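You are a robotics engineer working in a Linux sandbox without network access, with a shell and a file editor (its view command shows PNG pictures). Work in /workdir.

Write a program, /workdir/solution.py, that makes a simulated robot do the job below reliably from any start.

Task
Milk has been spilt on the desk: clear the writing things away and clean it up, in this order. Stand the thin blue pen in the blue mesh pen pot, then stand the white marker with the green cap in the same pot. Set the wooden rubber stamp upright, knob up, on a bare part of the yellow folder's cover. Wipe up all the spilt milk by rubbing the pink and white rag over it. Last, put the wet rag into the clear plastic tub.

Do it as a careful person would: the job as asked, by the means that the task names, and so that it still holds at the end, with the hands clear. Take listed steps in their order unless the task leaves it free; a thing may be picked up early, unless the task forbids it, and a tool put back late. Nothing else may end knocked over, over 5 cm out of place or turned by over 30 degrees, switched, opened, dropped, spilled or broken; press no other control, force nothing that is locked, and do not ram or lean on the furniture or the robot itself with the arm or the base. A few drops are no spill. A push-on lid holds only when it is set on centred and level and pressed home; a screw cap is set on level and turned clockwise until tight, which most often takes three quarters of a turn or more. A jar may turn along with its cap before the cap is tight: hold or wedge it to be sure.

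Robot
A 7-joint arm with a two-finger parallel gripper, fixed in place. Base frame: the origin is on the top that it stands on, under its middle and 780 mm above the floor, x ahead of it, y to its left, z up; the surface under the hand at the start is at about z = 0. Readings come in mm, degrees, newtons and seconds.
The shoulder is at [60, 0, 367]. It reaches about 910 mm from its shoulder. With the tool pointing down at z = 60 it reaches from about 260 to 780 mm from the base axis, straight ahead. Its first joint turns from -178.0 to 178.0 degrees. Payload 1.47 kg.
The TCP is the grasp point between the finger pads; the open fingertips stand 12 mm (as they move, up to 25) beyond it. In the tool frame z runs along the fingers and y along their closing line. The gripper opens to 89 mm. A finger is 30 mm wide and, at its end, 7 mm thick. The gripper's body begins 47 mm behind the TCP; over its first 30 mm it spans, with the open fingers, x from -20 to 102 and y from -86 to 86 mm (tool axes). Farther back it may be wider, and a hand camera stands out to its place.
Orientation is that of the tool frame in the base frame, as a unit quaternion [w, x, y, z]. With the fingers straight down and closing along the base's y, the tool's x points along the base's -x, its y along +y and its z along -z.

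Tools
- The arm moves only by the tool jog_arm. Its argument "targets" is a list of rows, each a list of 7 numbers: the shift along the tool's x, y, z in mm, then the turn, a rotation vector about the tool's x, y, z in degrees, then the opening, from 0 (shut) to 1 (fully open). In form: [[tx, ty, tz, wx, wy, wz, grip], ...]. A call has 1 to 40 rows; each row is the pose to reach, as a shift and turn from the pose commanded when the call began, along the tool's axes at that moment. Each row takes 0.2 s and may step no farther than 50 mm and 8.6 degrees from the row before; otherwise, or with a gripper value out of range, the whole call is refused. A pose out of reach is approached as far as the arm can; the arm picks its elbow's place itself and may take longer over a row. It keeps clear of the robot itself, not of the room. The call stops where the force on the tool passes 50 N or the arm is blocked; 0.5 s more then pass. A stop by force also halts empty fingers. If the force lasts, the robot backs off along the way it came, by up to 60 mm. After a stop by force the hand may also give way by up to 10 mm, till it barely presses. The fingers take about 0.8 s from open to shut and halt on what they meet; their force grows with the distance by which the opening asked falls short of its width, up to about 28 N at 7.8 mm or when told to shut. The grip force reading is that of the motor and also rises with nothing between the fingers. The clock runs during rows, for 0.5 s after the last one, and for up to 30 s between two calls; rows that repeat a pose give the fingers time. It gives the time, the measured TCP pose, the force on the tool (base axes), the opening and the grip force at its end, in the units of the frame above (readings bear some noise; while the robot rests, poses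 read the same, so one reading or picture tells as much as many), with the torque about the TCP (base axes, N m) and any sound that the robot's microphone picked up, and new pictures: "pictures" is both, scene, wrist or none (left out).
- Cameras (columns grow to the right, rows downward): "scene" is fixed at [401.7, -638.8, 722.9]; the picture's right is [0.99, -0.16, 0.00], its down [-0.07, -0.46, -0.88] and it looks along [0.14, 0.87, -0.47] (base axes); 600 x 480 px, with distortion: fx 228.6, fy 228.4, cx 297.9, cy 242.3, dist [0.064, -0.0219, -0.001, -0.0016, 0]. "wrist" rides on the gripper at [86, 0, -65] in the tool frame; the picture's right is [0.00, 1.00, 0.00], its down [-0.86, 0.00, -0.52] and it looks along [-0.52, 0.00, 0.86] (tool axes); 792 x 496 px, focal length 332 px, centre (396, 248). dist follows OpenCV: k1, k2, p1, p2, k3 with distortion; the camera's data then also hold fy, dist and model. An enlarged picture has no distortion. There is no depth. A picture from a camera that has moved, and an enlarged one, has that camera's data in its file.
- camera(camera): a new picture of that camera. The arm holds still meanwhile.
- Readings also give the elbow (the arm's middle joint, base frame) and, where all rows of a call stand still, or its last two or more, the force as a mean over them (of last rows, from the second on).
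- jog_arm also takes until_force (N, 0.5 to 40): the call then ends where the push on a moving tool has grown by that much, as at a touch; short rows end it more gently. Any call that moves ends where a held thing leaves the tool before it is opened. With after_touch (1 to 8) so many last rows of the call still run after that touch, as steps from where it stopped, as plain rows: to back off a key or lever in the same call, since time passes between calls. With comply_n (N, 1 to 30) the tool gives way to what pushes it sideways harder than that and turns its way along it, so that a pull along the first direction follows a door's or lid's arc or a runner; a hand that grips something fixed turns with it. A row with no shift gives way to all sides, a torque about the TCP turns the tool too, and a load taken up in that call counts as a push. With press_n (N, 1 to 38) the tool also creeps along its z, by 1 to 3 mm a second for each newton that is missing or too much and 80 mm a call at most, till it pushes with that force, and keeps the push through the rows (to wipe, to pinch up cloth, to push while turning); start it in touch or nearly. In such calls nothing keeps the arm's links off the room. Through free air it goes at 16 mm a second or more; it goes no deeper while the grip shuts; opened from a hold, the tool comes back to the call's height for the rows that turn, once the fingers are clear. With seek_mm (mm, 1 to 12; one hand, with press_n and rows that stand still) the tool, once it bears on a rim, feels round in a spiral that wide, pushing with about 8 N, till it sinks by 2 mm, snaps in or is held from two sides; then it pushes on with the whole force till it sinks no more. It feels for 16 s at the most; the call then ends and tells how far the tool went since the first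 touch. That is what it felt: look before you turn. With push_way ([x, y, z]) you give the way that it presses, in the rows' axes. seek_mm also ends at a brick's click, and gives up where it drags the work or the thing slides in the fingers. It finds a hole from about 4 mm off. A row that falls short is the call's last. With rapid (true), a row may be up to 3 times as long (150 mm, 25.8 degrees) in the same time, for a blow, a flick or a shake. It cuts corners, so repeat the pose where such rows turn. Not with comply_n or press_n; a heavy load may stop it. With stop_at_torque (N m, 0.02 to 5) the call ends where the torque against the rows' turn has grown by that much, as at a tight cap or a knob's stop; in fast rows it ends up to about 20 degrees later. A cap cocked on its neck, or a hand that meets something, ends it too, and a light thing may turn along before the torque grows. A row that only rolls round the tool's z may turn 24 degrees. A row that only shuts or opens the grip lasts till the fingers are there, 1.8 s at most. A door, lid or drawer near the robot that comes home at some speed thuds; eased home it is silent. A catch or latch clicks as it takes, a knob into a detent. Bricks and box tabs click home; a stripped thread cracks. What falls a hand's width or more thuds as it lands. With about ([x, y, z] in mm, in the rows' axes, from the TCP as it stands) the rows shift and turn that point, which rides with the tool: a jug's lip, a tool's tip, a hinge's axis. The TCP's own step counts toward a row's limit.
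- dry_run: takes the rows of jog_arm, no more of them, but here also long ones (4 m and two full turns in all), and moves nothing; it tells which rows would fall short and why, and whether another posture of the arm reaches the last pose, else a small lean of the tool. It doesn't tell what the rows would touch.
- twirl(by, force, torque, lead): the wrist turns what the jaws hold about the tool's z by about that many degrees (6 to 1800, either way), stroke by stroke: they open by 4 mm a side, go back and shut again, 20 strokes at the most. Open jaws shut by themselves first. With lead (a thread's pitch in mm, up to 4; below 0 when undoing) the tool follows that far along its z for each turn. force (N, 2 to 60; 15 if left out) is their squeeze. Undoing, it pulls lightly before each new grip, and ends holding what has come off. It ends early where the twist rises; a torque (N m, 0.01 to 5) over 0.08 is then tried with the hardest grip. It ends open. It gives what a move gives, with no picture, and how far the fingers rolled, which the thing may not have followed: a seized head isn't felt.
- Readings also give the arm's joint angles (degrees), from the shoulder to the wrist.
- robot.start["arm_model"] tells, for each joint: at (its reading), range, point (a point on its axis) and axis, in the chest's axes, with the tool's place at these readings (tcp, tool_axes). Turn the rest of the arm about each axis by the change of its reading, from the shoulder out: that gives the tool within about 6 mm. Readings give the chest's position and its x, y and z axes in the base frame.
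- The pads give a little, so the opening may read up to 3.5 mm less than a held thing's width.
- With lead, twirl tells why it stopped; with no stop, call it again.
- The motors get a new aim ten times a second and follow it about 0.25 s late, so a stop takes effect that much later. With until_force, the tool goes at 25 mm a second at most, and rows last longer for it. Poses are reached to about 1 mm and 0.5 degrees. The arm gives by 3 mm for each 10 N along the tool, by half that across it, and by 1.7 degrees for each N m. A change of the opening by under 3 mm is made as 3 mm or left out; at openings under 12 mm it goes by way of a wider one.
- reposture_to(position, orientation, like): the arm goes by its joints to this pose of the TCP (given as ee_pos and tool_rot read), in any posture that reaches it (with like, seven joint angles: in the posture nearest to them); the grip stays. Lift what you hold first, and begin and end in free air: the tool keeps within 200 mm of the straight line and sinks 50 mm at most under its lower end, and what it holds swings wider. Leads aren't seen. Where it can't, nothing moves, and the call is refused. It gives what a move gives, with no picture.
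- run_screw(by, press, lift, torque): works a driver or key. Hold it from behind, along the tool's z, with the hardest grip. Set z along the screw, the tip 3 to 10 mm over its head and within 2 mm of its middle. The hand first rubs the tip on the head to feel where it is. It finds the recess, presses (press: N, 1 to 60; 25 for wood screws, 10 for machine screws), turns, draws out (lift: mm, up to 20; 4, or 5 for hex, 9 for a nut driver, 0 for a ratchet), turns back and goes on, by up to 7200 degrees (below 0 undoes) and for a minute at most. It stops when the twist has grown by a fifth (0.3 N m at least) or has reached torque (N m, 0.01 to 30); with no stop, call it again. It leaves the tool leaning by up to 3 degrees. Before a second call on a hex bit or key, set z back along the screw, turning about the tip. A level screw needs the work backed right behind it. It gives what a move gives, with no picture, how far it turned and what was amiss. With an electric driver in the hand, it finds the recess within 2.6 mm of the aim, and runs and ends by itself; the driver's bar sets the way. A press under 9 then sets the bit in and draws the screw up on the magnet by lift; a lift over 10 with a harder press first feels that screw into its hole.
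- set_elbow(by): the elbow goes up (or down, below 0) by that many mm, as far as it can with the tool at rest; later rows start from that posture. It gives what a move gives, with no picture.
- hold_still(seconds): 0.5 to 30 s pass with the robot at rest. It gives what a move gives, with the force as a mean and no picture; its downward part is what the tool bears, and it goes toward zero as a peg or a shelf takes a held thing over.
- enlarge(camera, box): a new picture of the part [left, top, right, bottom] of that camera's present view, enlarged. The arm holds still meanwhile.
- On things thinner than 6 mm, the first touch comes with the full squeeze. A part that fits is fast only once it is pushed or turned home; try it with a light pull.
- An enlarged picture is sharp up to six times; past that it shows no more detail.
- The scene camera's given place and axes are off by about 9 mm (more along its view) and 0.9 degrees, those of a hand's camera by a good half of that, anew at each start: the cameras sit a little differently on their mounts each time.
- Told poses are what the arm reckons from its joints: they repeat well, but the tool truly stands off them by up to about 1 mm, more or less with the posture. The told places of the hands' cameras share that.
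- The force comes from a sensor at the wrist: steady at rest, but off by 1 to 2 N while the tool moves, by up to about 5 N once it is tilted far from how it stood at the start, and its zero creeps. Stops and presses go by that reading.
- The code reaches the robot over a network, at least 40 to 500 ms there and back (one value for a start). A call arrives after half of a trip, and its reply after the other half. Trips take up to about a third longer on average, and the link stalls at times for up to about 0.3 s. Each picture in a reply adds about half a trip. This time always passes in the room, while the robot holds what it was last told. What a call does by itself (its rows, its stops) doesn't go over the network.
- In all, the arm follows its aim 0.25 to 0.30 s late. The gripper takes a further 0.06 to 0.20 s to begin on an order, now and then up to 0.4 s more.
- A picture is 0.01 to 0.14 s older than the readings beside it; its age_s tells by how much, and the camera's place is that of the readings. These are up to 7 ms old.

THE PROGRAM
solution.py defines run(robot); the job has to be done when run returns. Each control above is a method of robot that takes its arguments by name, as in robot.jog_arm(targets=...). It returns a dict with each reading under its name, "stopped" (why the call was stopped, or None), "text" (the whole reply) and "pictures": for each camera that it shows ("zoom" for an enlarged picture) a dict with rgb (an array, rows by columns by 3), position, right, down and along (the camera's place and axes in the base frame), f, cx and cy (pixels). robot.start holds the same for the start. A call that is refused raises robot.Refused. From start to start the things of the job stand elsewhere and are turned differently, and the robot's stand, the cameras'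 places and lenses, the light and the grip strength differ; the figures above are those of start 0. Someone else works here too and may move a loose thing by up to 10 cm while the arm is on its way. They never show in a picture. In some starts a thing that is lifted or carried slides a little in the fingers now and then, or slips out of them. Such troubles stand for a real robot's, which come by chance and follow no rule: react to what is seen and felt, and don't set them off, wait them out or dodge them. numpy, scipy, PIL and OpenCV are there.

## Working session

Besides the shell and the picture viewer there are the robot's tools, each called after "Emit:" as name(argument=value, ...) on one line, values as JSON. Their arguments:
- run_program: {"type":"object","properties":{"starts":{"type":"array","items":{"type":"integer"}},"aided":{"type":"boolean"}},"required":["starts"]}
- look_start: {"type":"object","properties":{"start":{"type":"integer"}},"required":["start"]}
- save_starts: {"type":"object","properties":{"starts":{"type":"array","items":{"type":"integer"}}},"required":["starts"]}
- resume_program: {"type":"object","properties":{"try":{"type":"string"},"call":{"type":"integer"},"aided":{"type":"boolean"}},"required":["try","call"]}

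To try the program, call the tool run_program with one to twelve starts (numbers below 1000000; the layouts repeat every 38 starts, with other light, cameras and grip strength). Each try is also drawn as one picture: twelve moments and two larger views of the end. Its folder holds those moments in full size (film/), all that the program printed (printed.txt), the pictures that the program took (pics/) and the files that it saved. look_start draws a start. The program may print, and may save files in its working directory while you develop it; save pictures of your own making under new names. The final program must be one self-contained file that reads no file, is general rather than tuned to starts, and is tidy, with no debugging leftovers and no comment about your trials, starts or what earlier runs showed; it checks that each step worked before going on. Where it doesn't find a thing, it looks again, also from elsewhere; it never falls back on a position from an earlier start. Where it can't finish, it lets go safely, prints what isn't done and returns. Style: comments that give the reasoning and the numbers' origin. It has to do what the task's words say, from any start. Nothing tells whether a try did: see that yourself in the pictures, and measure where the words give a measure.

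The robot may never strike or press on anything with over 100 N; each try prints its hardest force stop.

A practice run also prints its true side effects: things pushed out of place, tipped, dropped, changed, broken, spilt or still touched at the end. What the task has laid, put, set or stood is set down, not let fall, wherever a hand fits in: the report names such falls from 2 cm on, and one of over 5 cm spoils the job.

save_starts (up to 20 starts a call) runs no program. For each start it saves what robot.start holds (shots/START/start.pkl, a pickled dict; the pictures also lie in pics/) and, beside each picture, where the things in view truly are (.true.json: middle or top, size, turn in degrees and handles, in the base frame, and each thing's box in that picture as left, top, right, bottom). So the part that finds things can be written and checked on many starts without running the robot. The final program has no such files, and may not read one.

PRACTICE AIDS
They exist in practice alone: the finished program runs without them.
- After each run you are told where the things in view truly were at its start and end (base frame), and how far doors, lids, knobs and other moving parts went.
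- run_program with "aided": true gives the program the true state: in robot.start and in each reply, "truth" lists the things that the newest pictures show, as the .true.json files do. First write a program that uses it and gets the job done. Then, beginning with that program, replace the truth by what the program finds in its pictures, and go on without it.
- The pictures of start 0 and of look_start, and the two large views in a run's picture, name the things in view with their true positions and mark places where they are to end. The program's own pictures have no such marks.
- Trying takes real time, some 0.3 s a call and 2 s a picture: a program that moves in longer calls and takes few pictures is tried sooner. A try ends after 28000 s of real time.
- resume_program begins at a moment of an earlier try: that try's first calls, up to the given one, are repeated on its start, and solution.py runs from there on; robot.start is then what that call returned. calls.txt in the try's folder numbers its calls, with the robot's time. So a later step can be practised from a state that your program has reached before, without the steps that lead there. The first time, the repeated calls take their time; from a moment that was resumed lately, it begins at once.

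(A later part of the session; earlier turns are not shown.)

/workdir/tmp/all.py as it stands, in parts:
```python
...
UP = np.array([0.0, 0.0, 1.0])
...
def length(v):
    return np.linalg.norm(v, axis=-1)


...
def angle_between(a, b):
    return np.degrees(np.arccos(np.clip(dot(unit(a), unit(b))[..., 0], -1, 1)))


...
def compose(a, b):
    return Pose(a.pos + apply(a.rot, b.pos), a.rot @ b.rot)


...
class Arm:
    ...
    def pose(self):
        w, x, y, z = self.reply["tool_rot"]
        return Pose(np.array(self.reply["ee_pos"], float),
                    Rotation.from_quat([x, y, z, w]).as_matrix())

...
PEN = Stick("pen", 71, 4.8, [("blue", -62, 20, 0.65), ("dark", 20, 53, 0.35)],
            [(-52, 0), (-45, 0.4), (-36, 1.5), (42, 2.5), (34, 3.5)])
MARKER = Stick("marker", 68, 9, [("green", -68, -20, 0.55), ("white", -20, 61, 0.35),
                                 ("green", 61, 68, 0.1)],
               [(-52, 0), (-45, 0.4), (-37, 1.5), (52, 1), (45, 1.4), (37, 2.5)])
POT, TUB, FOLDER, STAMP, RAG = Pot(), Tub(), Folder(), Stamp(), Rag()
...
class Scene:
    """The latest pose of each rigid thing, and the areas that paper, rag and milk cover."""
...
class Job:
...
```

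```bash
cd /workdir && cat src/p5_scene.py src/p6_plan.py
```

```text
# ----------------------------------------------------------------------------------
# What is known of the desk
# ----------------------------------------------------------------------------------

def onto(plane, points):
    """The points, moved up or down into the x-y plane of a pose."""
    return points - UP * dot(points - plane.pos, plane.rot[:, 2]) / plane.rot[2, 2]


def yellow_area(views, plane):
    """The points of the plane that the largest yellow patch covers."""
    chart = Chart(np.array([400.0, 0.0, 0.0]), 900, 4.0)
    points = onto(plane, chart.points)
    return np.vstack([points[patch] for patch in patches(overlay(views, "yellow", points) > 0.5)[:1]]
                     + [np.zeros((0, 3))])


def folder_outline(views, plane):
    """The folder's pose in a plane, from the oblong round its yellow; None unless all of it shows."""
    points = yellow_area(views, plane)
    if len(points) < 500:
        return None
    middle, sides, angle = cv2.minAreaRect(points[:, :2].astype(np.float32))
    if np.any(np.abs(np.sort(sides)[::-1] / 2 - FOLDER.half) > 20):
        return None
    centre, along = onto(plane, at_height(middle, 0)), heading(angle + 90 * (sides[0] < sides[1]))
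    return Pose(centre, frame(plane.rot[:, 2], np.cross(UP, along * np.sign(along @ centre))))


def cover_plane(views, folder):
    """The plane in which all views show the yellow's outline at the same place."""
    grid = np.stack(combinations(range(-190, 191, 3), range(-140, 141, 3), 0), -1)
    points = folder.pos + grid @ folder.rot.T
    yellows = [blur(view.colour("yellow"), 1.5) for view in views]
    seen = np.array([view.sample(blur(view.clear, 4), points) > 0.99 for view in views])

    def plane(terms):
        return Pose(at_height(folder.pos, terms[0]), frame([*terms[1:] / 100, 1], folder.rot[:, 1]))

    def discord(terms):
        shown = seen * [v.sample(y, onto(plane(terms), points)) for v, y in zip(views, yellows)]
        return (seen * (shown - shown.sum(0) / np.maximum(seen.sum(0), 1)) ** 2).sum()

    simplex = [folder.pos[2], 0, 0] + np.vstack([np.zeros(3), 8 * np.eye(3)])
    return plane(optimize.minimize(discord, simplex[0], method="Nelder-Mead", options={
        "initial_simplex": simplex, "xatol": 0.2, "fatol": 1.0}).x)


def colour_cast(views, folder):
    """The (red, yellow) of the white paper on the folder, where it isn't overexposed."""
    points = apply(folder.rot, np.stack(combinations(*[range(-110, 111, 6)] * 2, 0), -1)) + folder.pos
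    samples = []
    for view in views:
        logs = view.sample(view.logs, points)[view.sample(view.clear, points) > 0.99]
        samples.append(logs[(length(logs[:, :2]) < 0.25) & (logs[:, 2] > 4) & (logs[:, 2] < 5.45)])
    samples = np.vstack(samples)
    return np.median(samples[:, :2], 0) if len(samples) > 30 else np.zeros(2)


class Scene:
    """The latest pose of each rigid thing, and the areas that paper, rag and milk cover."""

    def __init__(self, folder):
        self.poses = {FOLDER: folder}
        self.room = Pose(level(folder.pos), turn(UP, bearing(folder.rot[:, 0])))
        self.chart = Chart(self.in_room(-80, -200), 560, 2.5)
        self.survey = []
        self.bare = self.cloth = self.rag = self.milk = None
        # Behind the folders stand a computer and a screen, 300 mm high. On the robot's side
        # of them lie plugs and leads up to 62 mm high, on the other side a keyboard.
        self.fixtures = STAND + [
            block(self.in_room(-100, 400), self.room.rot, np.array([700, 305, 330])),
            block(self.in_room(-440, -10), self.room.rot, np.array([255, 150, 62])),
            block(self.in_room(290, 50), self.room.rot, np.array([105, 75, 32]))]
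        local = (self.chart.points - self.room.pos) @ self.room.rot
        self.in_range = (np.abs(local[..., :2] - [-100, -210]) < [460, 340]).all(-1) \
            & (gap(self.fixtures, self.chart.points[..., None, :] + 20 * UP, 0) > 0)

    def in_room(self, x, y, z=0.0):
        """A point given from the folder's middle, along its long side and across."""
        return self.room.pos + self.room.rot @ [x, y, z]

    def solids(self, *without):
        return self.fixtures + [thing.solid(pose) for thing, pose in self.poses.items()
                                if thing not in without]

    def on_cover(self, points):
        return onto(self.poses[FOLDER], points)

    def inside_cover(self, points):
        folder = self.poses[FOLDER]
        return -outside(np.abs((self.on_cover(points) - folder.pos) @ folder.rot[:, :2]) - FOLDER.half)

    def bare_room(self, points):
        """How far the points lie from the paper and from the cover's edge."""
        return lookup(self.bare, self.chart.cell(points))

    def ground(self, thing):
        """The height of what a thing lies on, or may lie on: the desk, the tub's floor or the stack."""
        pose = self.poses[thing]
        lowest = (compose(pose, Pose(thing.spheres[:, :3], np.eye(3))).pos[:, 2] - thing.spheres[:, 3])
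        return max(lowest.min(), 0.0)

    def in_pot(self, stick):
        """Whether the stick's foot is on the pot's floor and its head stands out of the mouth."""
        (foot, head), pot = stick.ends(self.poses[stick]), self.poses[POT].pos
        if foot[2] > 25 or head[2] < POT.height:
            return False
        at_rim = foot + (head - foot) * (POT.height - foot[2]) / (head[2] - foot[2])
        return max(length(level(foot - pot)), length(level(at_rim - pot))) < POT.radius + 4

    def on_bare_cover(self, stamp):
        """Whether the stamp stands upright with all its sole on the yellow."""
        pose = self.poses[stamp]
        corners = pose.pos + np.stack(combinations([-1, 1], [-1, 1], 0), -1) * stamp.half @ pose.rot.T
        return pose.rot[2, 2] > 0.95 and (self.bare_room(corners) > 0).all()

    # Finding. One view tells only how a thing has slid about; several tell its height too.

    def search(self, thing, views):
        """The best fit of the thing in these views; it is noted if it is good enough."""
        best = max(self.fits(thing, views), key=lambda each: each.score, default=Fit(None, 0.0))
        if best.score > thing.sure:
            self.poses[thing] = best.pose
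        return best

    def seeds(self, thing, views, colour, height, size, count):
        """Likely places of a coloured part. Between surveys, things move by 100 mm at most."""
        allowed = self.in_range
        if thing in self.poses and views is not self.survey:
            allowed = allowed & (length(level(self.chart.points - self.poses[thing].pos)) < 180)
        values = np.zeros(allowed.shape, np.float32)
        values[allowed] = overlay(views, colour, self.chart.points[allowed] + height * UP)
        return peaks(self.chart, values, size, count) + height * UP

    def fits(self, thing, views):
        """The best fit for each way in which the thing may rest."""
        starts = [Pose(*(part[None] for part in self.poses[thing]))] if thing in self.poses else []
        if thing is POT:
            starts.append(spread(self.seeds(POT, views, "blue", 0, 70, 5), np.eye(3)[None]))
        elif thing is TUB:
            starts.append(spread(self.seeds(TUB, views, "lilac", 0, 110, 4), yaws(15, 180)))
        elif thing is STAMP:
            starts += self.stamp_starts(views)
        else:
            starts.append(spread(self.seeds(thing, views, thing.colour, thing.radius, 20, 25),
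                                 yaws(10) @ turn([0, 1, 0], 90.0), thing.coloured))
        fits = [fit(thing, poses, views, SLIDING) for poses in starts if len(poses.pos)]
        # An unusual way of resting has to earn its place by a clearly better score.
        if thing is STAMP:
            return [Fit(pose, value - 0.1 * (pose.rot[2, 2] < 0.5)) for pose, value in fits]
        if len(views) > 1 and isinstance(thing, Stick):
            fits += [Fit(pose, value - 0.06) for pose, value in self.propped_fits(thing, views)]
        return fits

    def stamp_starts(self, views):
        """Upright or on its side, on the desk or on the cover."""
        for view in views:
            view.mark_raised_wood(self.survey)
        folder, starts = self.poses[FOLDER], []
        lying = yaws(15) @ turn([1, 0, 0], 90.0)
        for rots, height in ((yaws(30, 180), STAMP.knob), (lying, STAMP.radius)):
            knobs = self.seeds(STAMP, views, "raised wood", height, 28, 12)
            starts.append(spread(knobs[self.inside_cover(knobs) < 0], rots, STAMP.knob))
            knobs = self.seeds(STAMP, views, "raised wood", height + folder.pos[2], 28, 12)
            knobs = self.on_cover(knobs[self.inside_cover(knobs) > 0]) + height * UP
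            starts.append(spread(knobs, folder.rot @ rots, STAMP.knob))
        return starts

    def propped_fits(self, stick, views):
        """Fits for a stick that stands in the pot, or lies on top of something."""
        points = np.vstack([self.seeds(stick, views, stick.colour, z, 20, 10) for z in (20, 40)])
        pitches = turn([0, 1, 0], np.array([70.0, 90.0, 110.0]))
        starts = [spread(points, (yaws(15)[:, None] @ pitches).reshape(-1, 3, 3), stick.coloured)]
        if POT in self.poses:
            foot, rim, sign = combinations(range(37), range(24), [1, -1])
            feet = self.poses[POT].pos + np.vstack([[0, 0, 0], 16 * circle(12), 31 * circle(24)])[foot]
            upward = unit(self.poses[POT].pos + (37 - stick.radius) * circle(24)[rim]
                          + (POT.height - 4) * UP - feet)
            starts.append(Pose(feet + 4 * UP + stick.half * upward,
                               frame(sign[:, None] * upward, np.array([0, 1.0, 0]))))
        return [fit(stick, poses, views, FLOATING, 2) for poses in starts if len(poses.pos)]

    def map_cover(self, views):
        """Fits the cover's slope, and maps how much bare room there is round each spot of it."""
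        found = folder_outline(views, cover_plane(views, self.poses[FOLDER]))
        if found is None:
            raise Trouble("the yellow folder can't be made out")
        self.poses[FOLDER] = found
        yellow = overlay(views, "yellow", self.on_cover(self.chart.points)) > 0.5
        self.bare = self.chart.depth(self.chart.closed(yellow, 5)).astype(np.float32)

    def map_milk(self, views):
        """The spill: a smooth white patch with desk cloth all round it."""
        chart = self.chart
        white = overlay(views, "white", chart.points) > 0.5
        self.cloth = (overlay(views, "cloth", chart.points) > 0.5) & self.in_range
        smooth = overlay(views, "smooth", chart.points) > 0.5
        # Opening by 14 mm removes the marker's barrel and the flat parts of the rag.
        for core in patches(chart.opened(white & smooth, 14)):
            patch = chart.grown(core, 25) & white
            around = chart.grown(patch, 18) & ~chart.grown(patch, 6)
            if (self.cloth & (self.inside_cover(chart.points) < 0))[around].mean() > 0.6:
                self.milk = patch
                return

    def map_rag(self, views):
        """The rag: the pink and white patch with the most pink. Tells whether it was seen."""
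        chart = self.chart
        points = chart.points + 10 * UP      # about the height of its folds
        pink = (overlay(views, "pink", points) > 0.4) & self.in_range
        white = (overlay(views, "white", points) > 0.4) & chart.grown(pink, 45)
        if self.milk is not None:
            white &= ~chart.grown(self.milk, 4)
        whole = chart.opened(chart.closed(pink | white, 7), 8)
        rag = max(patches(whole), key=lambda patch: pink[patch].sum(), default=whole)
        self.rag = rag if pink[rag].sum() * chart.step ** 2 > 300 else None
        return self.rag is not None


# ----------------------------------------------------------------------------------
# Candidate poses. Each function gives tool poses with their costs; the arm's reach is
# weighed afterwards. Called again after a fresh look, it lists them in the same order.
# ----------------------------------------------------------------------------------

Candidates = namedtuple("Candidates", "poses cost")
Plan = namedtuple("Plan", "cost index pose joints")
HOVER = 55.0      # the last look before a grip is taken from this far above it


def plans(candidates, rise, solids, near, swing=170):
    """The candidates that the arm can come straight down to from `rise` above, best first."""
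    stations = [shifted(candidates.poses, rise * UP), candidates.poses]
    return [Plan(cost, index, pick(candidates.poses, index), joints)
            for cost, index, joints in rank(candidates.cost, stations, solids, near, swing)]


def with_clearance(poses, cost, solids, opening, wanted=14.0):
    """Adds the cost of the hand's clearance, for the poses that aren't ruled out already."""
    cost, open_ = cost.astype(float), np.isfinite(cost)
    cost[open_] += tightness(hand_gap(solids, pick(poses, open_), opening), wanted)
    return Candidates(poses, cost)


def leaning(azimuth, tilt):
    """Directions that lean from straight down toward the azimuth."""
    tilt = np.radians(tilt)[:, None]
    return np.sin(tilt) * heading(azimuth) - np.cos(tilt) * UP


def viewpoints(eyes, target, tops):
    """Tool poses that put the camera at the eyes, on the target, with the picture's top as given."""
    aim = unit(target - eyes)
    rot = frame(aim, np.cross(aim, tops)) @ frame(CAMERA_AIM, np.array([0, 1.0, 0])).T
    return Pose(eyes - rot @ CAMERA_PLACE, rot)


def grips(scene, thing, opening):
    """Grips across a thing's axis, with the fingers slanting toward the end that is to go down."""
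    pose, ground = scene.poses[thing], scene.ground(thing)
    axis = pose.rot[:, 2]
    hold, slant, roll, flip = combinations(range(len(thing.holds)), thing.slants,
                                           np.arange(0.0, 360, 5), [1, -1])
    place, cost = np.array(thing.holds, float)[hold].T
    point, down = pose.pos + np.outer(place, axis), -np.outer(np.sign(place), axis)
    across = turn(axis, roll) @ unit(np.cross(UP, axis) + [0, 1e-3, 0])
    inward = np.cross(across, down)
    angle = np.radians(slant)[:, None]
    rot = frame(np.cos(angle) * down + np.sin(angle) * inward, flip[:, None] * across)

    # A thin thing is taken with the pads' lower corners, a thick one with their middles.
    shut = 2 * thing.radius
    on_pad = np.outer(-np.clip(rot[:, 2, 0] / 0.4, -1, 1), [max(15 - thing.radius, 0), 0, 0]) \
        + [0, 0, fingertip(shut) - min(12, 1.6 * thing.radius)]
    pos = point - apply(rot, on_pad)
    sunk = ground - pos[:, 2] + np.maximum(tip_drop(rot, opening), tip_drop(rot, shut))
    pos -= inward * (np.maximum(sunk, 0) / np.maximum(-inward[:, 2], 0.2))[:, None]
    # How far the pads reach past the axis: with too little, the thing is squeezed out.
    corners = pos[:, None] + tip_corners(shut) @ rot.mT
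    bite = dot(corners - point[:, None], inward[:, None]).max((1, 2))

    cost = cost + ((slant - thing.best_slant) / 25) ** 2 + tightness(bite, 4.6, 1.2)
    cost[(rot[:, 2, 2] > -0.3) | (np.abs(across[:, 2]) > 0.45)] = np.inf
    beneath = [FOLDER] if ground > 6 else []
    return with_clearance(Pose(pos, rot), cost, scene.solids(thing, *beneath), opening)


def put_downs(scene, thing, grip, goals, cost, rise, opening):
    """Tool poses that lower a held thing straight down to the goals without touching anything."""
    solids = scene.solids(thing, FOLDER)
    clearance = np.min([gap_at(solids, shifted(goals, share * rise * UP), thing.spheres)
                        for share in (0, 0.2, 0.4, 0.6, 0.8)], 0)
    poses = compose(goals, invert(grip))
    cost = np.where(poses.rot[:, 2, 2] < 0.1, cost + tightness(clearance, 16, -3), np.inf)
    return with_clearance(poses, cost, scene.solids(thing), opening)


def into_pot(scene, stick, grip, opening):
    """The stick's free end goes to the pot's floor; it leans a little toward where it may rest."""
    feet = scene.poses[POT].pos + np.vstack([[0, 0, 0], 11 * circle(6), 20 * circle(12)])
    upward = np.vstack([UP, -leaning(*combinations(np.arange(0.0, 360, 45), [9.0, 18.0]))])
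    foot, lean, spin = combinations(range(len(feet)), range(len(upward)), np.arange(0.0, 360, 20))
    upward = upward[lean]
    free_end = math.copysign(1, grip.rot[:, 2] @ (grip.pos - [0, 0, fingertip(0)]))
    goals = Pose(feet[foot] + POT.floor * UP + stick.half * upward,
                 frame(-free_end * upward, heading(spin)))
    # Bolt upright it might fall any way; and its head should not end up over the spill.
    to_milk = unit(scene.chart.points[scene.milk].mean(0) - scene.poses[POT].pos)
    cost = 0.6 * (lean == 0) + 3 * np.maximum(upward @ to_milk, -0.1)
    return put_downs(scene, stick, grip, goals, cost, stick.rise, opening)


def onto_cover(scene, stamp, grip, opening):
    """The stamp stands square on the sloping cover, well within the bare part at any turn."""
    spots = scene.on_cover(scene.chart.points[::5, ::5].reshape(-1, 3))
    margin = scene.bare_room(spots) - length(stamp.half[:2])
    goals = spread(spots[margin > 8], scene.poses[FOLDER].rot @ yaws(20))
    cost = np.repeat(tightness(margin[margin > 8], 36), 18)
    return put_downs(scene, stamp, grip, goals, cost, stamp.rise, opening)


def upright_hands(toward, tilts):
    """Orientations with a level closing line, leaning any way; and a cost for leaning much."""
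    azimuth, tilt, flip = combinations(toward + np.arange(0.0, 360, 20), tilts, [1, -1])
    return frame(leaning(azimuth, tilt), flip[:, None] * heading(azimuth + 90)), (tilt / 35) ** 2


def at_tips(points, rots):
    """Tool poses whose shut fingertips are at the points, the lowest corner at their height."""
    pos = points - fingertip(0) * level(rots[..., 2])
    return Pose(pos + tip_drop(rots, 0.0)[..., None] * UP, np.broadcast_to(rots, pos.shape + (3,)))


def pinches(scene, opening):
    """Pinches near the rag's middle, so that it hangs short. The tips stay 2 mm off the desk."""
    middle = scene.chart.points[scene.rag].mean(0)
    spots = middle + np.vstack([[0, 0, 0], 15 * circle(6), 30 * circle(8)])
    rots, tilting = upright_hands(bearing(middle), [5.0, 20.0, 30.0, 40.0, 50.0])
    spot, rot = combinations(range(len(spots)), range(len(rots)))
    depth = lookup(scene.chart.depth(scene.rag).astype(np.float32), scene.chart.cell(spots))
    cost = (length(spots - middle)[spot] / 18) ** 2 + tightness(depth, 25, 8)[spot] + tilting[rot]
    return with_clearance(at_tips(spots[spot] + 2 * UP, rots[rot]), cost, scene.solids(), opening)


def into_tub(scene, opening):
    """The tips end 30 mm over the tub's floor, on the folded rag, which is widest along their x."""
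    tub = scene.poses[TUB]
    rots, cost = upright_hands(bearing(tub.rot[:, 0]), [1.0, 12.0, 24.0, 36.0])
    cost = cost + 8 * (rots[:, :, 1] @ tub.rot[:, 0]) ** 2
    return with_clearance(at_tips(tub.pos + 30 * UP, rots), cost, scene.solids(), opening, 8)
```

```bash
cd /workdir && cat src/p7_job.py src/p9_run.py; cat dev/build.sh dev/lib.py dev/t_plan.py dev/t_find.py dev/show.py
```

```text
# ----------------------------------------------------------------------------------
# The job
# ----------------------------------------------------------------------------------

RIGID = (POT, TUB, PEN, MARKER, STAMP)      # the pot first: the sticks are also sought in it

# Eye, target and the picture's top for a survey, from the robot's base along the folder's
# sides. Together they show each part of the desk from three sides or more.
SURVEY = [((560, 130, 560), (600, 170, 0), 20), ((690, 70, 430), (760, 70, 0), 0),
          ((585, -170, 400), (600, -60, 0), 90), ((540, 60, 400), (510, 10, 0), 0),
          ((480, -130, 400), (330, -35, 0), 0), ((460, 60, 390), (250, -5, 0), 0)]


class Job:
    def __init__(self, robot):
        self.robot, self.arm = robot, Arm(robot)
        self.mount, self.cast = np.zeros(6), np.zeros(2)
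        self.calibrated = False
        self.scene = None
        self.stale = True       # whether the desk has to be surveyed before going on
        self.held = None        # the thing in the fingers, and its pose in tool axes
        self.grip = None
        self.taken_at = None    # the tool's pose when it took that thing
        self.wiped = False

    # Looking

    def solids(self):
        if self.scene is None:      # until the desk is known, stay above the screen's height
            return STAND + [lambda p: p[..., 2] - 310]
        return self.scene.solids()

    def snap(self):
        view = View(self.robot.camera(camera="wrist")["pictures"]["wrist"], self.arm.width)
        view.correct(self.mount, self.cast)
        return view

    def look(self, poses, cost):
        """A list with the view from the best of these poses; empty if none can be reached."""
        solids = self.solids()
        spheres = np.vstack([finger_spheres(self.arm.width), BODY_SPHERES, self.arm.load])
        cost = cost + tightness(gap_at(solids + [desk], poses, spheres), 40, 15)
        for option in rank(cost, [poses], solids, self.arm.joints)[:3]:
            if self.arm.travel(option.joints, solids):
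                return [self.snap()]
        return []

    def look_from(self, eye, target, top):
        """Looks from about there; the eye may give way outward or upward, the picture may turn."""
        out, up, roll = combinations([0, 50], [0, 50], [0, -15, 15, -30, 30, -60, 60])
        eyes = eye + np.outer(out, unit(level(eye))) + np.outer(up, UP)
        return self.look(viewpoints(eyes, target, heading(top + roll)),
                         (out + up) / 30 + (roll / 17) ** 2)

    def look_at(self, target, count=2, distance=290):
        """Steep, close views of a point, from places at least 120 mm apart."""
        azimuth, tilt, top = combinations(np.arange(0.0, 360, 45), [12.0, 24.0, 36.0],
                                          np.arange(0.0, 360, 30))
        eyes = target - distance * leaning(azimuth, tilt)
        poses, cost, views = viewpoints(eyes, target, heading(top)), (tilt / 16) ** 2, []
        for _ in range(count):
            views += self.look(poses, cost)
            for view in views[-1:]:
                cost = np.where(length(eyes - view.place) < 120, np.inf, cost)
        return views

    def find_folder(self):
        """Looks ahead, then to either side, from high up, until the whole folder has been seen."""
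        plane = Pose(25 * UP, np.eye(3))      # the cover's mean height
        for azimuth in (0.0, 50.0, -50.0):
            views = self.look_from(480 * heading(azimuth) + 620 * UP, 540 * heading(azimuth), azimuth)
            yellow = yellow_area(views, plane) if views else []
            if len(yellow) > 200 and folder_outline(views, plane) is None:
                toward = bearing(yellow.mean(0))
                views += self.look_from(470 * heading(toward - 15) + 600 * UP,
                                        600 * heading(toward), toward)
            folder = folder_outline(views, plane) if views else None
            if folder is not None:
                return folder
        raise Trouble("the yellow folder is nowhere to be seen")

    def survey(self):
        """Looks the whole desk over and finds everything on it anew."""
        self.scene = scene = self.scene or Scene(self.find_folder())
        axes, views = scene.room.rot, []
        for eye, target, top in SURVEY:
            views += self.look_from(axes @ eye, axes @ target, bearing(axes[:, 0]) + top)
        if len(views) < 3:
            raise Trouble("the desk can't be looked over")
        if not self.calibrated:
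            self.mount, agreeing = calibrate(views, axes @ [520, 0, 0])
            self.cast, self.calibrated = colour_cast(views, scene.poses[FOLDER]), agreeing > 100
            for view in views:
                view.correct(self.mount, self.cast)
        scene.survey = views
        if STAMP not in scene.poses or scene.inside_cover(scene.poses[STAMP].pos) < 0:
            scene.map_cover(views)
        if scene.milk is None:
            scene.map_milk(views)
        if scene.milk is None:
            raise Trouble("no spilt milk is to be seen")
        if self.held is not RAG:
            scene.map_rag(views)
        for thing in RIGID:
            if thing is not self.held:
                self.locate(thing)
        self.stale = False

    def locate(self, thing):
        """Seeks a thing in the survey; where its best fit is weak, looks there closely as well."""
        scene = self.scene
        for _ in range(2):
            best = scene.search(thing, scene.survey)
            if best.score > thing.sure + 0.12 or best.pose is None:
                return
            closer = self.look_at(at_height(best.pose.pos, 30))
            scene.survey += closer
            scene.poses[thing] = best.pose
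            if closer and scene.search(thing, closer).score > thing.sure:
                return
            del scene.poses[thing]

    def glance(self, wanted):
        """One picture from here, which shows whatever has been moved near the hand."""
        view = self.snap()
        seen = [thing for thing in RIGID if thing in self.scene.poses
                and self.scene.search(thing, [view]).score > thing.sure]
        return view, wanted in seen

    # Taking and putting down pen, marker and stamp

    def choose_grip(self, thing, destination):
        """The grip that is best for both taking the thing and putting it down; and its opening."""
        scene, choices = self.scene, []
        for margin, cost in ((22, 0.0), (13, 1.5)):
            opening = 2 * thing.radius + margin
            options = plans(grips(scene, thing, opening), HOVER, self.solids(), self.arm.joints)
            for plan in options[:3]:
                grip = compose(invert(plan.pose), scene.poses[thing])
                ends = plans(destination(scene, thing, grip, opening), thing.rise, self.solids(),
                             plan.joints, 90)
                if ends:
                    choices.append((cost + plan.cost + 0.5 * ends[0].cost, plan, opening))
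            if choices and min(choice[0] for choice in choices) < 5:
                break
        if not choices:
            raise Trouble(f"the {thing.name} can't be reached")
        return min(choices, key=lambda choice: choice[0])[1:]

    def take(self, thing, destination):
        arm, scene = self.arm, self.scene
        for _ in range(4):
            plan, opening = self.choose_grip(thing, destination)
            arm.set_jaws(opening)
            if not arm.travel(plan.joints, self.solids()):
                raise Trouble(f"there is no way to the {thing.name}")
            if not self.glance(thing)[1]:
                del scene.poses[thing]
                raise Trouble(f"the {thing.name} is no longer where it was")
            pose = self.still_good(plan, grips(scene, thing, opening))
            if pose is not None:
                break
        else:
            raise Trouble(f"the {thing.name} isn't seen to lie still")
        arm.go(shifted(pose, HOVER * UP))
        lies_low = pose.pos[2] - tip_drop(pose.rot, opening) < scene.ground(thing) + 1.5
        if arm.touch_down(pose, 3 if lies_low else 0) > 5:
            raise Trouble(f"the fingers met something over the {thing.name}")
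        arm.set_jaws(0)
        self.taken_at = arm.pose
        self.hold(thing, compose(invert(arm.pose), scene.poses.pop(thing)))
        self.check_held()
        arm.go(shifted(arm.pose, HOVER * UP), speed=90)
        self.check_held()
        self.measure_grip(self.snap())

    def still_good(self, plan, candidates):
        """The plan's pose as a fresh look has it; None if that is blocked now or far off."""
        if plan.index >= len(candidates.cost):
            return None
        pose = pick(candidates.poses, plan.index)
        same = length(pose.pos - plan.pose.pos) < 20 and np.trace(pose.rot.T @ plan.pose.rot) > 2.93
        return pose if same and candidates.cost[plan.index] < plan.cost + 3 else None

    def hold(self, thing, grip):
        """Notes what is held. Shutting has drawn its axis into the plane between the pads."""
        axis = grip.rot[:, 2] * [1, 0, 1]
        self.held, self.grip = thing, Pose(grip.pos * [1, 0, 1], frame(axis, grip.rot[:, 1]))
        self.arm.load = np.column_stack([self.grip.pos + thing.spheres[:, :3] @ self.grip.rot.T,
                                         thing.spheres[:, 3]])

    def check_held(self):
        if not self.still_holds():
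            raise Trouble(f"the {self.held.name} isn't in the fingers")

    def still_holds(self):
        """The pads give up to 3.5 mm, and a clip or a slanting hold adds a few."""
        return self.held.radius < self.arm.width < 2 * self.held.radius + 8

    def measure_grip(self, view):
        """Sees how the held thing has swung about the closing line, or slid, between the pads."""
        thing, tool = self.held, self.arm.pose
        if thing is STAMP:
            view.mark_raised_wood(self.scene.survey)
        swing, along = combinations(np.arange(-60.0, 61, 3), np.arange(-24.0, 25, 3))
        pads, turns = fingertip(0) * UP - 8 * UP, turn([0, 1, 0], swing)
        starts = Pose(pads + apply(turns, self.grip.pos + np.outer(along, self.grip.rot[:, 2]) - pads),
                      turns @ self.grip.rot)
        found = fit(thing, compose(tool, starts), [view],
                    freedoms(2 * tool.rot.T[[0, 2]], [2 * tool.rot[:, 1]]))
        expected = compose(tool, Pose(self.grip.pos[None], self.grip.rot[None]))
        if found.score > max(thing.sure, score(thing, expected, [view])[0] + 0.1):
            self.hold(thing, compose(invert(tool), found.pose))

    def put(self, destination, target):
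        arm, scene, thing = self.arm, self.scene, self.held
        opening = 2 * thing.radius + 20

        def candidates():
            return destination(scene, thing, self.grip, opening)

        for _ in range(4):
            options = plans(candidates(), thing.rise, self.solids(), arm.joints, 90)
            if not options:
                raise Trouble(f"there is no way to put the {thing.name} down")
            plan = options[0]
            if not arm.carry(shifted(plan.pose, thing.rise * UP), plan.joints, self.solids()):
                raise Trouble(f"there is no way to the {target.name}")
            self.check_held()
            view, seen = self.glance(target)
            if target is not FOLDER and not seen:
                raise Trouble(f"the {target.name} is no longer where it was")
            self.measure_grip(view)
            pose = self.still_good(plan, candidates())
            if pose is not None:
                break
        else:
            raise Trouble(f"the {thing.name} doesn't come to rest over the {target.name}")
        arm.go(shifted(pose, thing.rise * UP))
        if arm.touch_down(pose, 12) > 12:
            raise Trouble(f"the {thing.name} met something on its way down")
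        self.check_held()
        expected = compose(arm.pose, self.grip)
        self.let_go(opening)
        scene.poses[thing] = expected
        arm.go(shifted(arm.pose, 70 * UP), speed=70)

    def let_go(self, opening):
        self.arm.set_jaws(opening)
        self.held, self.arm.load = None, NO_LOAD

    def place(self, thing, destination, target, arrived):
        """Takes a thing to its place, unless it is there already, and looks whether it stays."""
        scene = self.scene
        for each in (thing, target):
            if each not in scene.poses and each is not self.held:
                raise Trouble(f"the {each.name} is nowhere to be seen")
        if self.held is None:
            if arrived(thing):
                return
            self.take(thing, destination)
        self.put(destination, target)
        self.arm.set_jaws(FULL_OPENING)
        views = self.look_at(at_height(scene.poses[thing].pos, 60))
        seen = [each for each in RIGID if views and scene.search(each, views).score > each.sure]
        if thing not in seen:
            del scene.poses[thing]
        if thing not in seen or not arrived(thing):
            raise Trouble(f"the {thing.name} didn't end up where it belongs")

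    def stand_pen(self):
        self.place(PEN, into_pot, POT, self.scene.in_pot)

    def stand_marker(self):
        self.place(MARKER, into_pot, POT, self.scene.in_pot)

    def set_stamp(self):
        self.place(STAMP, onto_cover, FOLDER, self.scene.on_bare_cover)

    # Mending what went wrong

    def recover(self):
        """Gets the hand up and clear, with whatever it truly holds, ready for a fresh survey."""
        arm = self.arm
        self.stale = True
        if self.held is not None and not self.still_holds():
            self.let_go(max(arm.width + 15, 25))
        rise = 200 - arm.pose.pos[2]
        if rise > 0:
            arm.follow(shifted(arm.pose, rise * UP), speed=90)
        if self.held is None:
            arm.set_jaws(FULL_OPENING)

    def persist(self, step, attempts=6):
        """Tries a step until it has been seen to work; tells whether it did."""
        for _ in range(attempts):
            try:
                if self.stale:
                    self.survey()
                step()
                return True
            except (Trouble, self.robot.Refused) as trouble:
                print(f"Trying again: {trouble}")
                self.recover()
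        return False

    def give_up(self):
        """Sets a held thing back down where it was taken from, and lifts the hand clear."""
        arm = self.arm
        if self.held is None:
            return
        above = shifted(self.taken_at, 160 * UP)
        try:
            for option in rank(np.zeros(1), [pick(above, None)], self.solids(), arm.joints)[:1]:
                if arm.carry(above, option.joints, self.solids()):
                    arm.touch_down(self.taken_at, 3)
                    self.let_go(arm.width + 25)
        except (Trouble, self.robot.Refused) as trouble:
            print(f"While setting the {self.held.name} down: {trouble}")
        self.recover()


def run(robot):
    job = Job(robot)
    steps = [("stand the pen in the pot", job.stand_pen),
             ("stand the marker in the pot", job.stand_marker),
             ("set the stamp on the folder", job.set_stamp)]
    for number, (_, step) in enumerate(steps):
        if not job.persist(step):
            job.give_up()
            print("Not done: " + "; ".join(words for words, _ in steps[number:]))
            return
    print("The job is done.")
#!/bin/bash
# build solution.py from the parts, plus optional dev add-ons
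cd /workdir && cat src/p*.py "$@" > solution.py && python3 -m py_compile solution.py && wc -l solution.py
import glob,pickle,time,os,sys
sys.path.insert(0,'/workdir/dev')
from mont import mont
_src=''.join(open(f).read() for f in sorted(glob.glob('/workdir/src/p*.py')))
open('/workdir/tmp/all.py','w').write(_src)
exec(compile(_src,'/workdir/tmp/all.py','exec'))
np.set_printoptions(precision=2,suppress=True,linewidth=170)
SURV=[73,41,40,46,50,56,58,66,45,61,72,59]
CAST={73:(0,-.06),41:(0,-.08),40:(.04,0),46:(.03,-.07),50:(.04,-.06),56:(-.07,-.13),58:(.02,-.04),66:(.02,-.11),45:(.08,.02),61:(.05,-.04),72:(0,-.03),59:(.04,-.04)}
def survey(n,cal=True):
    T,P=pickle.load(open(f'/workdir/runs/009_start{n}/survey.pkl','rb'))
    V=[]
    for p in P:
        if V and length(V[-1].told_place-p['position'])<3: continue
        V.append(View(p,88.8))
    if cal:
        f=f'/workdir/tmp/cal{n}.npy'
        if not os.path.exists(f): np.save(f,calibrate(V,heading(T['yellow folder']['yaw']-6.)*550)[0])
        cast=np.array(CAST[n])
        for v in V: v.correct(np.load(f),cast)
    return T,V
# plan grips and put-downs on all 38 layouts from the truth
import sys; sys.path.insert(0,'dev')
from lib import *
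import json
def layout(i):
    T={}
    for f in glob.glob(f'shots/{i}/**/*.true.json',recursive=True):
        d=json.load(open(f))
        for t in (d if isinstance(d,list) else d.get('things',d)): T[t['name']]=t
    return T
def scene_of(T):
    f=T['yellow folder']; F=Pose(np.array(f['centre'])+[1,3,2.],turn(UP,f['yaw'])@turn([1,0,0],6.)); S=Scene(F)
    lie=lambda t,o:Pose(np.array(t['centre'],float),turn(UP,t['yaw']+o)@turn([0,1,0],90.))
    up=lambda t,o:Pose(level(t['centre']),turn(UP,t['yaw']+o))
    S.poses.update({PEN:lie(T['pen'],0),MARKER:lie(T['marker pen'],180),POT:up(T['pen pot'],0),TUB:up(T['clear tub'],90),STAMP:up(T['rubber stamp'],0)})
    loc=(S.chart.points-S.room.pos)@S.room.rot
    S.bare=S.chart.depth((np.abs(loc[...,:2]-[103,0])<[72,122]).all(-1)).astype(np.float32)
    D=turn(UP,f['yaw']-6); S.milk=length(S.chart.points-level(f['centre'])-D@[217,-325,0])<62
    S.rag=(np.abs((S.chart.points-level(f['centre'])-D@[264,-151,0])@D)[...,:2]<72).all(-1)
    S.cloth=S.in_range&(((S.chart.points-level(f['centre']))@D)[...,1]>-483)&(((S.chart.points-level(f['centre']))@D)[...,0]<345)
    return S
class FakeRobot:
    start={'joint angles':[0,-10,0,90,0,60,0],'gripper_width':88.8}
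if __name__=='__main__':
  for i in map(int,sys.argv[1:]) if len(sys.argv)>1 else range(38):
    T=layout(i)
    try: S=scene_of(T)
    except KeyError as e: print(i,'missing',e); continue
    J=Job(FakeRobot); J.scene=S; line=f'{i:2d} '; t0=time.time()
    for th,dest in ((PEN,into_pot),(MARKER,into_pot),(STAMP,onto_cover)):
        try: p,o=J.choose_grip(th,dest)
        except Trouble as e: line+=f'{th.name} FAIL | '; continue
        grip=compose(invert(p.pose),S.poses.pop(th)); e=plans(dest(S,th,grip,2*th.radius+20),th.rise,S.solids(),p.joints,90)[0]
        S.poses[th]=compose(e.pose,grip); R=p.pose.rot
        line+=f"{th.name[:3]} c{p.cost:.1f}+{e.cost:.1f} o{o:.0f} t{angle_between(R[:,2],-UP):.0f} s{np.degrees(np.arcsin(abs(R[2,1]))):.0f} {'U' if R[2,0]>0 else 'D'} dq{np.abs(e.joints-p.joints).max():.0f} | "
    r=plans(pinches(S,70),HOVER,S.solids(),J.arm.joints); t=plans(into_tub(S,40),190,S.solids(),J.arm.joints)
    line+=f"rag c{r[0].cost:.1f} t{angle_between(r[0].pose.rot[:,2],-UP):.0f} " if r else 'rag FAIL '
    line+=f"tub c{t[0].cost:.1f} " if t else 'tub FAIL '
    print(line,f'{time.time()-t0:.0f}s',flush=True)
import sys; sys.path.insert(0,'dev')
from lib import *
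NAMES={PEN:('pen',2,0,360),MARKER:('marker pen',2,180,360),POT:('pen pot',0,0,1),TUB:('clear tub',0,90,180),STAMP:('rubber stamp',0,0,180)}
for n in SURV:
    T,V=survey(n); t0=time.time(); c0=V[0].cast; V=V[-6:]
    o=View(dict(rgb=V[0].rgb,f=V[0].focal,cx=V[0].middle[0],cy=V[0].middle[1],position=V[0].told_place,right=V[0].told_axes[:,0],down=V[0].told_axes[:,1],along=V[0].told_axes[:,2]),88.8)
    r=folder_outline([o]); f=T['yellow folder']
    print(n,end=' ')
    r=r or folder_outline(V); print('cast',colour_cast(V,r)-c0,end=' ')
    S=Scene(r); S.survey=V; S.map_cover(V); p=S.poses[FOLDER]
    print('folder',p.pos-f['centre'],'%.2f/%.2f'%tuple(score(FOLDER,Pose(np.array([p.pos,np.array(f['centre'])+[1,3,2]]),np.array([p.rot,turn(UP,f['yaw'])@turn([1,0,0],6.)])),V)),'tilt %.1f'%angle_between(p.rot[:,2],UP),'bare %.0f'%S.bare.max(),'%.1fs'%(time.time()-t0))
    for th in (POT,TUB,PEN,MARKER,STAMP):
        t0=time.time(); F=S.fits(th,V); b=max(F,key=lambda f:f.score); S.poses[th]=b.pose; nm,ax,off,mod=NAMES[th]
        print('   ',th.name,[round(float(f.score),2) for f in F],'e%.1f'%length(level(b.pose.pos-T[nm]['centre'])),'a%.0f'%((bearing(b.pose.rot[:,ax])-T[nm]['yaw']-off+mod/2)%mod-mod/2),'%.1fs'%(time.time()-t0),end='')
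    print()
import sys,glob; sys.path.insert(0,'/workdir/dev')
from mont import *
run=sorted(glob.glob(f'/workdir/runs/{sys.argv[1]}*'))[-1]; cols=int(sys.argv[2]); sc=float(sys.argv[3])
f=sorted(glob.glob(run+'/pics/*.png'))
if len(sys.argv)>4:
    a=sys.argv[4:]
    if a[0] in('zoom','wrist','scene'):
        f=[x for x in f if a[0] in x]
        if len(a)>1: f=f[int(a[1]):int(a[2]) if len(a)>2 else None]
    else: f=[x for n in a for x in f if x.split('/')[-1].startswith('%03d'%int(n))]
else: f=f[2:]
mont([cv2.resize(cv2.imread(x),None,fx=sc,fy=sc,interpolation=cv2.INTER_AREA) for x in f],cols,'/workdir/tmp/a.png',[x.split('/')[-1][:-4] for x in f])
print(len(f))
```

```bash
cd /workdir && (OMP_NUM_THREADS=1 nohup python3 dev/t_plan.py > tmp/plan_all.txt 2>&1 &) ; ls runs | head -50; ls start0/pics; cat runs/$(ls runs | tail -1)/calls.txt | head -20
```

```text
003_start0
004_start0
005_start0
006_start0
007_start41
007_start73
008_start0
009_start40
009_start41
009_start45
009_start46
009_start50
009_start56
009_start58
009_start59
009_start61
009_start66
009_start72
009_start73
000_scene.json
000_scene.png
000_wrist.json
000_wrist.png
1 3.3 s reposture_to
2 3.5 s camera
3 5.6 s reposture_to
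4 5.8 s camera
5 9.9 s reposture_to
6 10.1 s camera
7 14.2 s reposture_to
8 14.3 s camera
9 16.5 s reposture_to
10 16.7 s camera
11 18.8 s reposture_to
12 19.1 s camera
```

View /workdir/start0/pics/000_wrist.png

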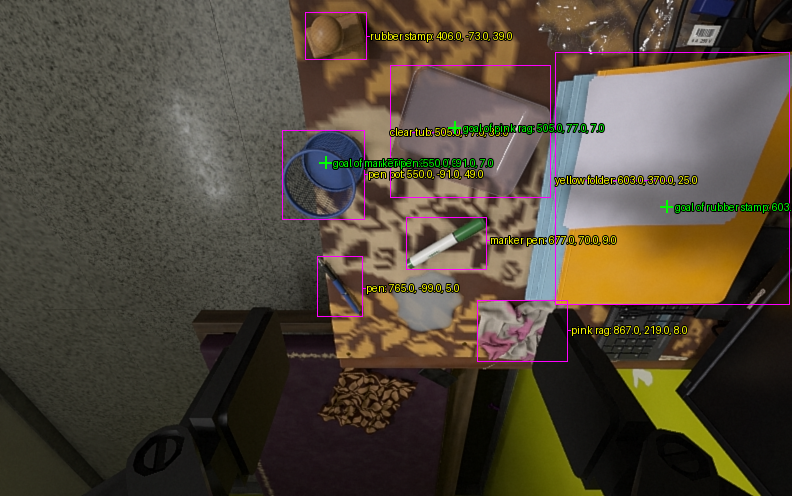

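View /workdir/start0/pics/000_scene.png

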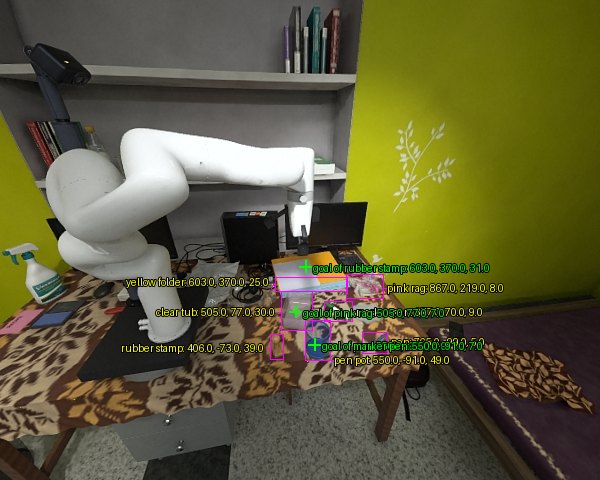

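```bash
cd /workdir && cat > dev/x_log.py <<'EOF'


# ---- development add-on: logs calls, compares estimates with the truth, saves replies ----
import pickle, time, traceback
_NAMES = {PEN: ('pen', 0), MARKER: ('marker pen', 0), POT: ('pen pot', 0), TUB: ('clear tub', 90), STAMP: ('rubber stamp', 0)}
_TRUTH, _LOG = {}, []
np.set_printoptions(precision=1, suppress=True, linewidth=200)


class _Spy:
    def __init__(self, robot):
        self._r, self.start, self.Refused, self.n = robot, robot.start, robot.Refused, 0
        self._keep('start', {}, robot.start)

    def _keep(self, name, kw, r):
        d = dict(r)
        d['pictures'] = {k: dict(p, rgb=cv2.imencode('.png', np.asarray(p['rgb'], np.uint8))[1]) for k, p in (r.get('pictures') or {}).items() if k != 'scene'}
        _LOG.append((name, kw, d))
        for t in r.get('truth') or []:
            old = _TRUTH.get(t['name'])
            if old is not None and length(np.array(old['centre']) - t['centre']) > 4 and t['name'] != 'pink rag':
                print(f"      TRUTH {t['name']} {old['centre']} -> {t['centre']}")
            _TRUTH[t['name']] = t

    def __getattr__(self, name):
        def call(**kw):
            try:
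                r = getattr(self._r, name)(**kw)
            except self.Refused as e:
                print(f'   ? {name} REFUSED {e}')
                _LOG.append((name, kw, str(e)))
                raise
            self.n += 1
            self._keep(name, kw, r)
            extra = {k: v for k, v in kw.items() if k not in ('targets', 'position', 'orientation', 'like', 'camera')}
            if 'ee_pos' in r and name not in ('camera', 'dry_run'):
                print(f"  {self.n:3d} t{r.get('t', 0):.0f} {name[:7]} {len(kw.get('targets', [])) or ''} {extra or ''} {np.array(r['ee_pos'])} F{np.array(r['ft_force'])} w{r['gripper_width']} {r['stopped'] or ''} {r.get('sound') or r.get('sounds') or ''}")
            else:
                print(f"  {self.n:3d} {name} {r.get('would fall short', '')}")
            return r
        return call


_search = Scene.search
def _logged_search(self, thing, views):
    t0 = time.process_time()
    best = _search(self, thing, views)
    t = _TRUTH.get(_NAMES[thing][0])
    text = ''
    if best.pose is not None:
        centre = best.pose.pos + {POT: 49, TUB: 30, STAMP: 39}.get(thing, 0) * best.pose.rot[:, 2]
        text = f"at {centre} z{np.round(best.pose.rot[:, 2], 2).tolist()}" + (f" err {centre - t['centre']}" if t else '')
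    print(f"      see {thing.name} {len(views)}v {best.score:.2f} {text} {time.process_time() - t0:.1f}s")
    return best
Scene.search = _logged_search

_hold = Job.hold
def _logged_hold(self, thing, grip):
    _hold(self, thing, grip)
    t = _TRUTH.get(_NAMES[thing][0])
    p = compose(self.arm.pose, self.grip)
    centre = p.pos + (39 if thing is STAMP else 0) * p.rot[:, 2]
    print(f"      hold {thing.name} grip {self.grip.pos} z{np.round(self.grip.rot[:, 2], 2).tolist()} at {centre}" + (f" truth {t['centre']}" if t else ''))
Job.hold = _logged_hold

for _name in ('survey', 'take', 'put', 'choose_grip', 'recover', 'pinch_rag', 'rub', 'wipe_milk', 'stow_rag', 'leftover_milk', 'give_up', 'check_all'):
    def _wrap(f, _name=_name):
        def g(self, *a, **k):
            print(f"== {_name} {' '.join(getattr(x, 'name', '') for x in a)}")
            out = f(self, *a, **k)
            if _name == 'survey':
                print('      mount', self.mount, 'cast', np.round(self.cast, 2).tolist(), 'cal', self.calibrated, 'milk', self.scene.chart.points[self.scene.milk].mean(0), self.scene.milk.sum() * 6.25,
                      'rag', None if self.scene.rag is None else (self.scene.chart.points[self.scene.rag].mean(0), self.scene.rag.sum() * 6.25))
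            if _name == 'choose_grip':
                print(f"      cost {out[0].cost:.1f} opening {out[1]} tilt {angle_between(out[0].pose.rot[:, 2], -UP):.0f} joints {np.round(out[0].joints)}")
            return out
        return g
    if hasattr(Job, _name):
        setattr(Job, _name, _wrap(getattr(Job, _name)))

_run = run
def run(robot):
    t0 = time.process_time()
    try:
        _run(_Spy(robot))
    except Exception:
        traceback.print_exc(file=__import__('sys').stdout)
    finally:
        print('cpu', time.process_time() - t0)
        pickle.dump(_LOG, open('log.pkl', 'wb'))
EOF
dev/build.sh dev/x_log.py; cat tmp/plan_all.txt
```

```text
1715 solution.py
 0 pen c2.9+1.6 o32 t30 s0 U dq80 | mar c0.2+6.6 o40 t30 s5 D dq94 | sta c0.1+0.5 o53 t30 s0 D dq64 | rag c1.9 t30 tub c0.2  8s
 1 pen c0.8+0.4 o32 t20 s0 U dq72 | mar c0.4+6.5 o40 t21 s5 D dq75 | sta c0.2+0.7 o53 t30 s0 D dq75 | rag c0.6 t20 tub c0.2  8s
```

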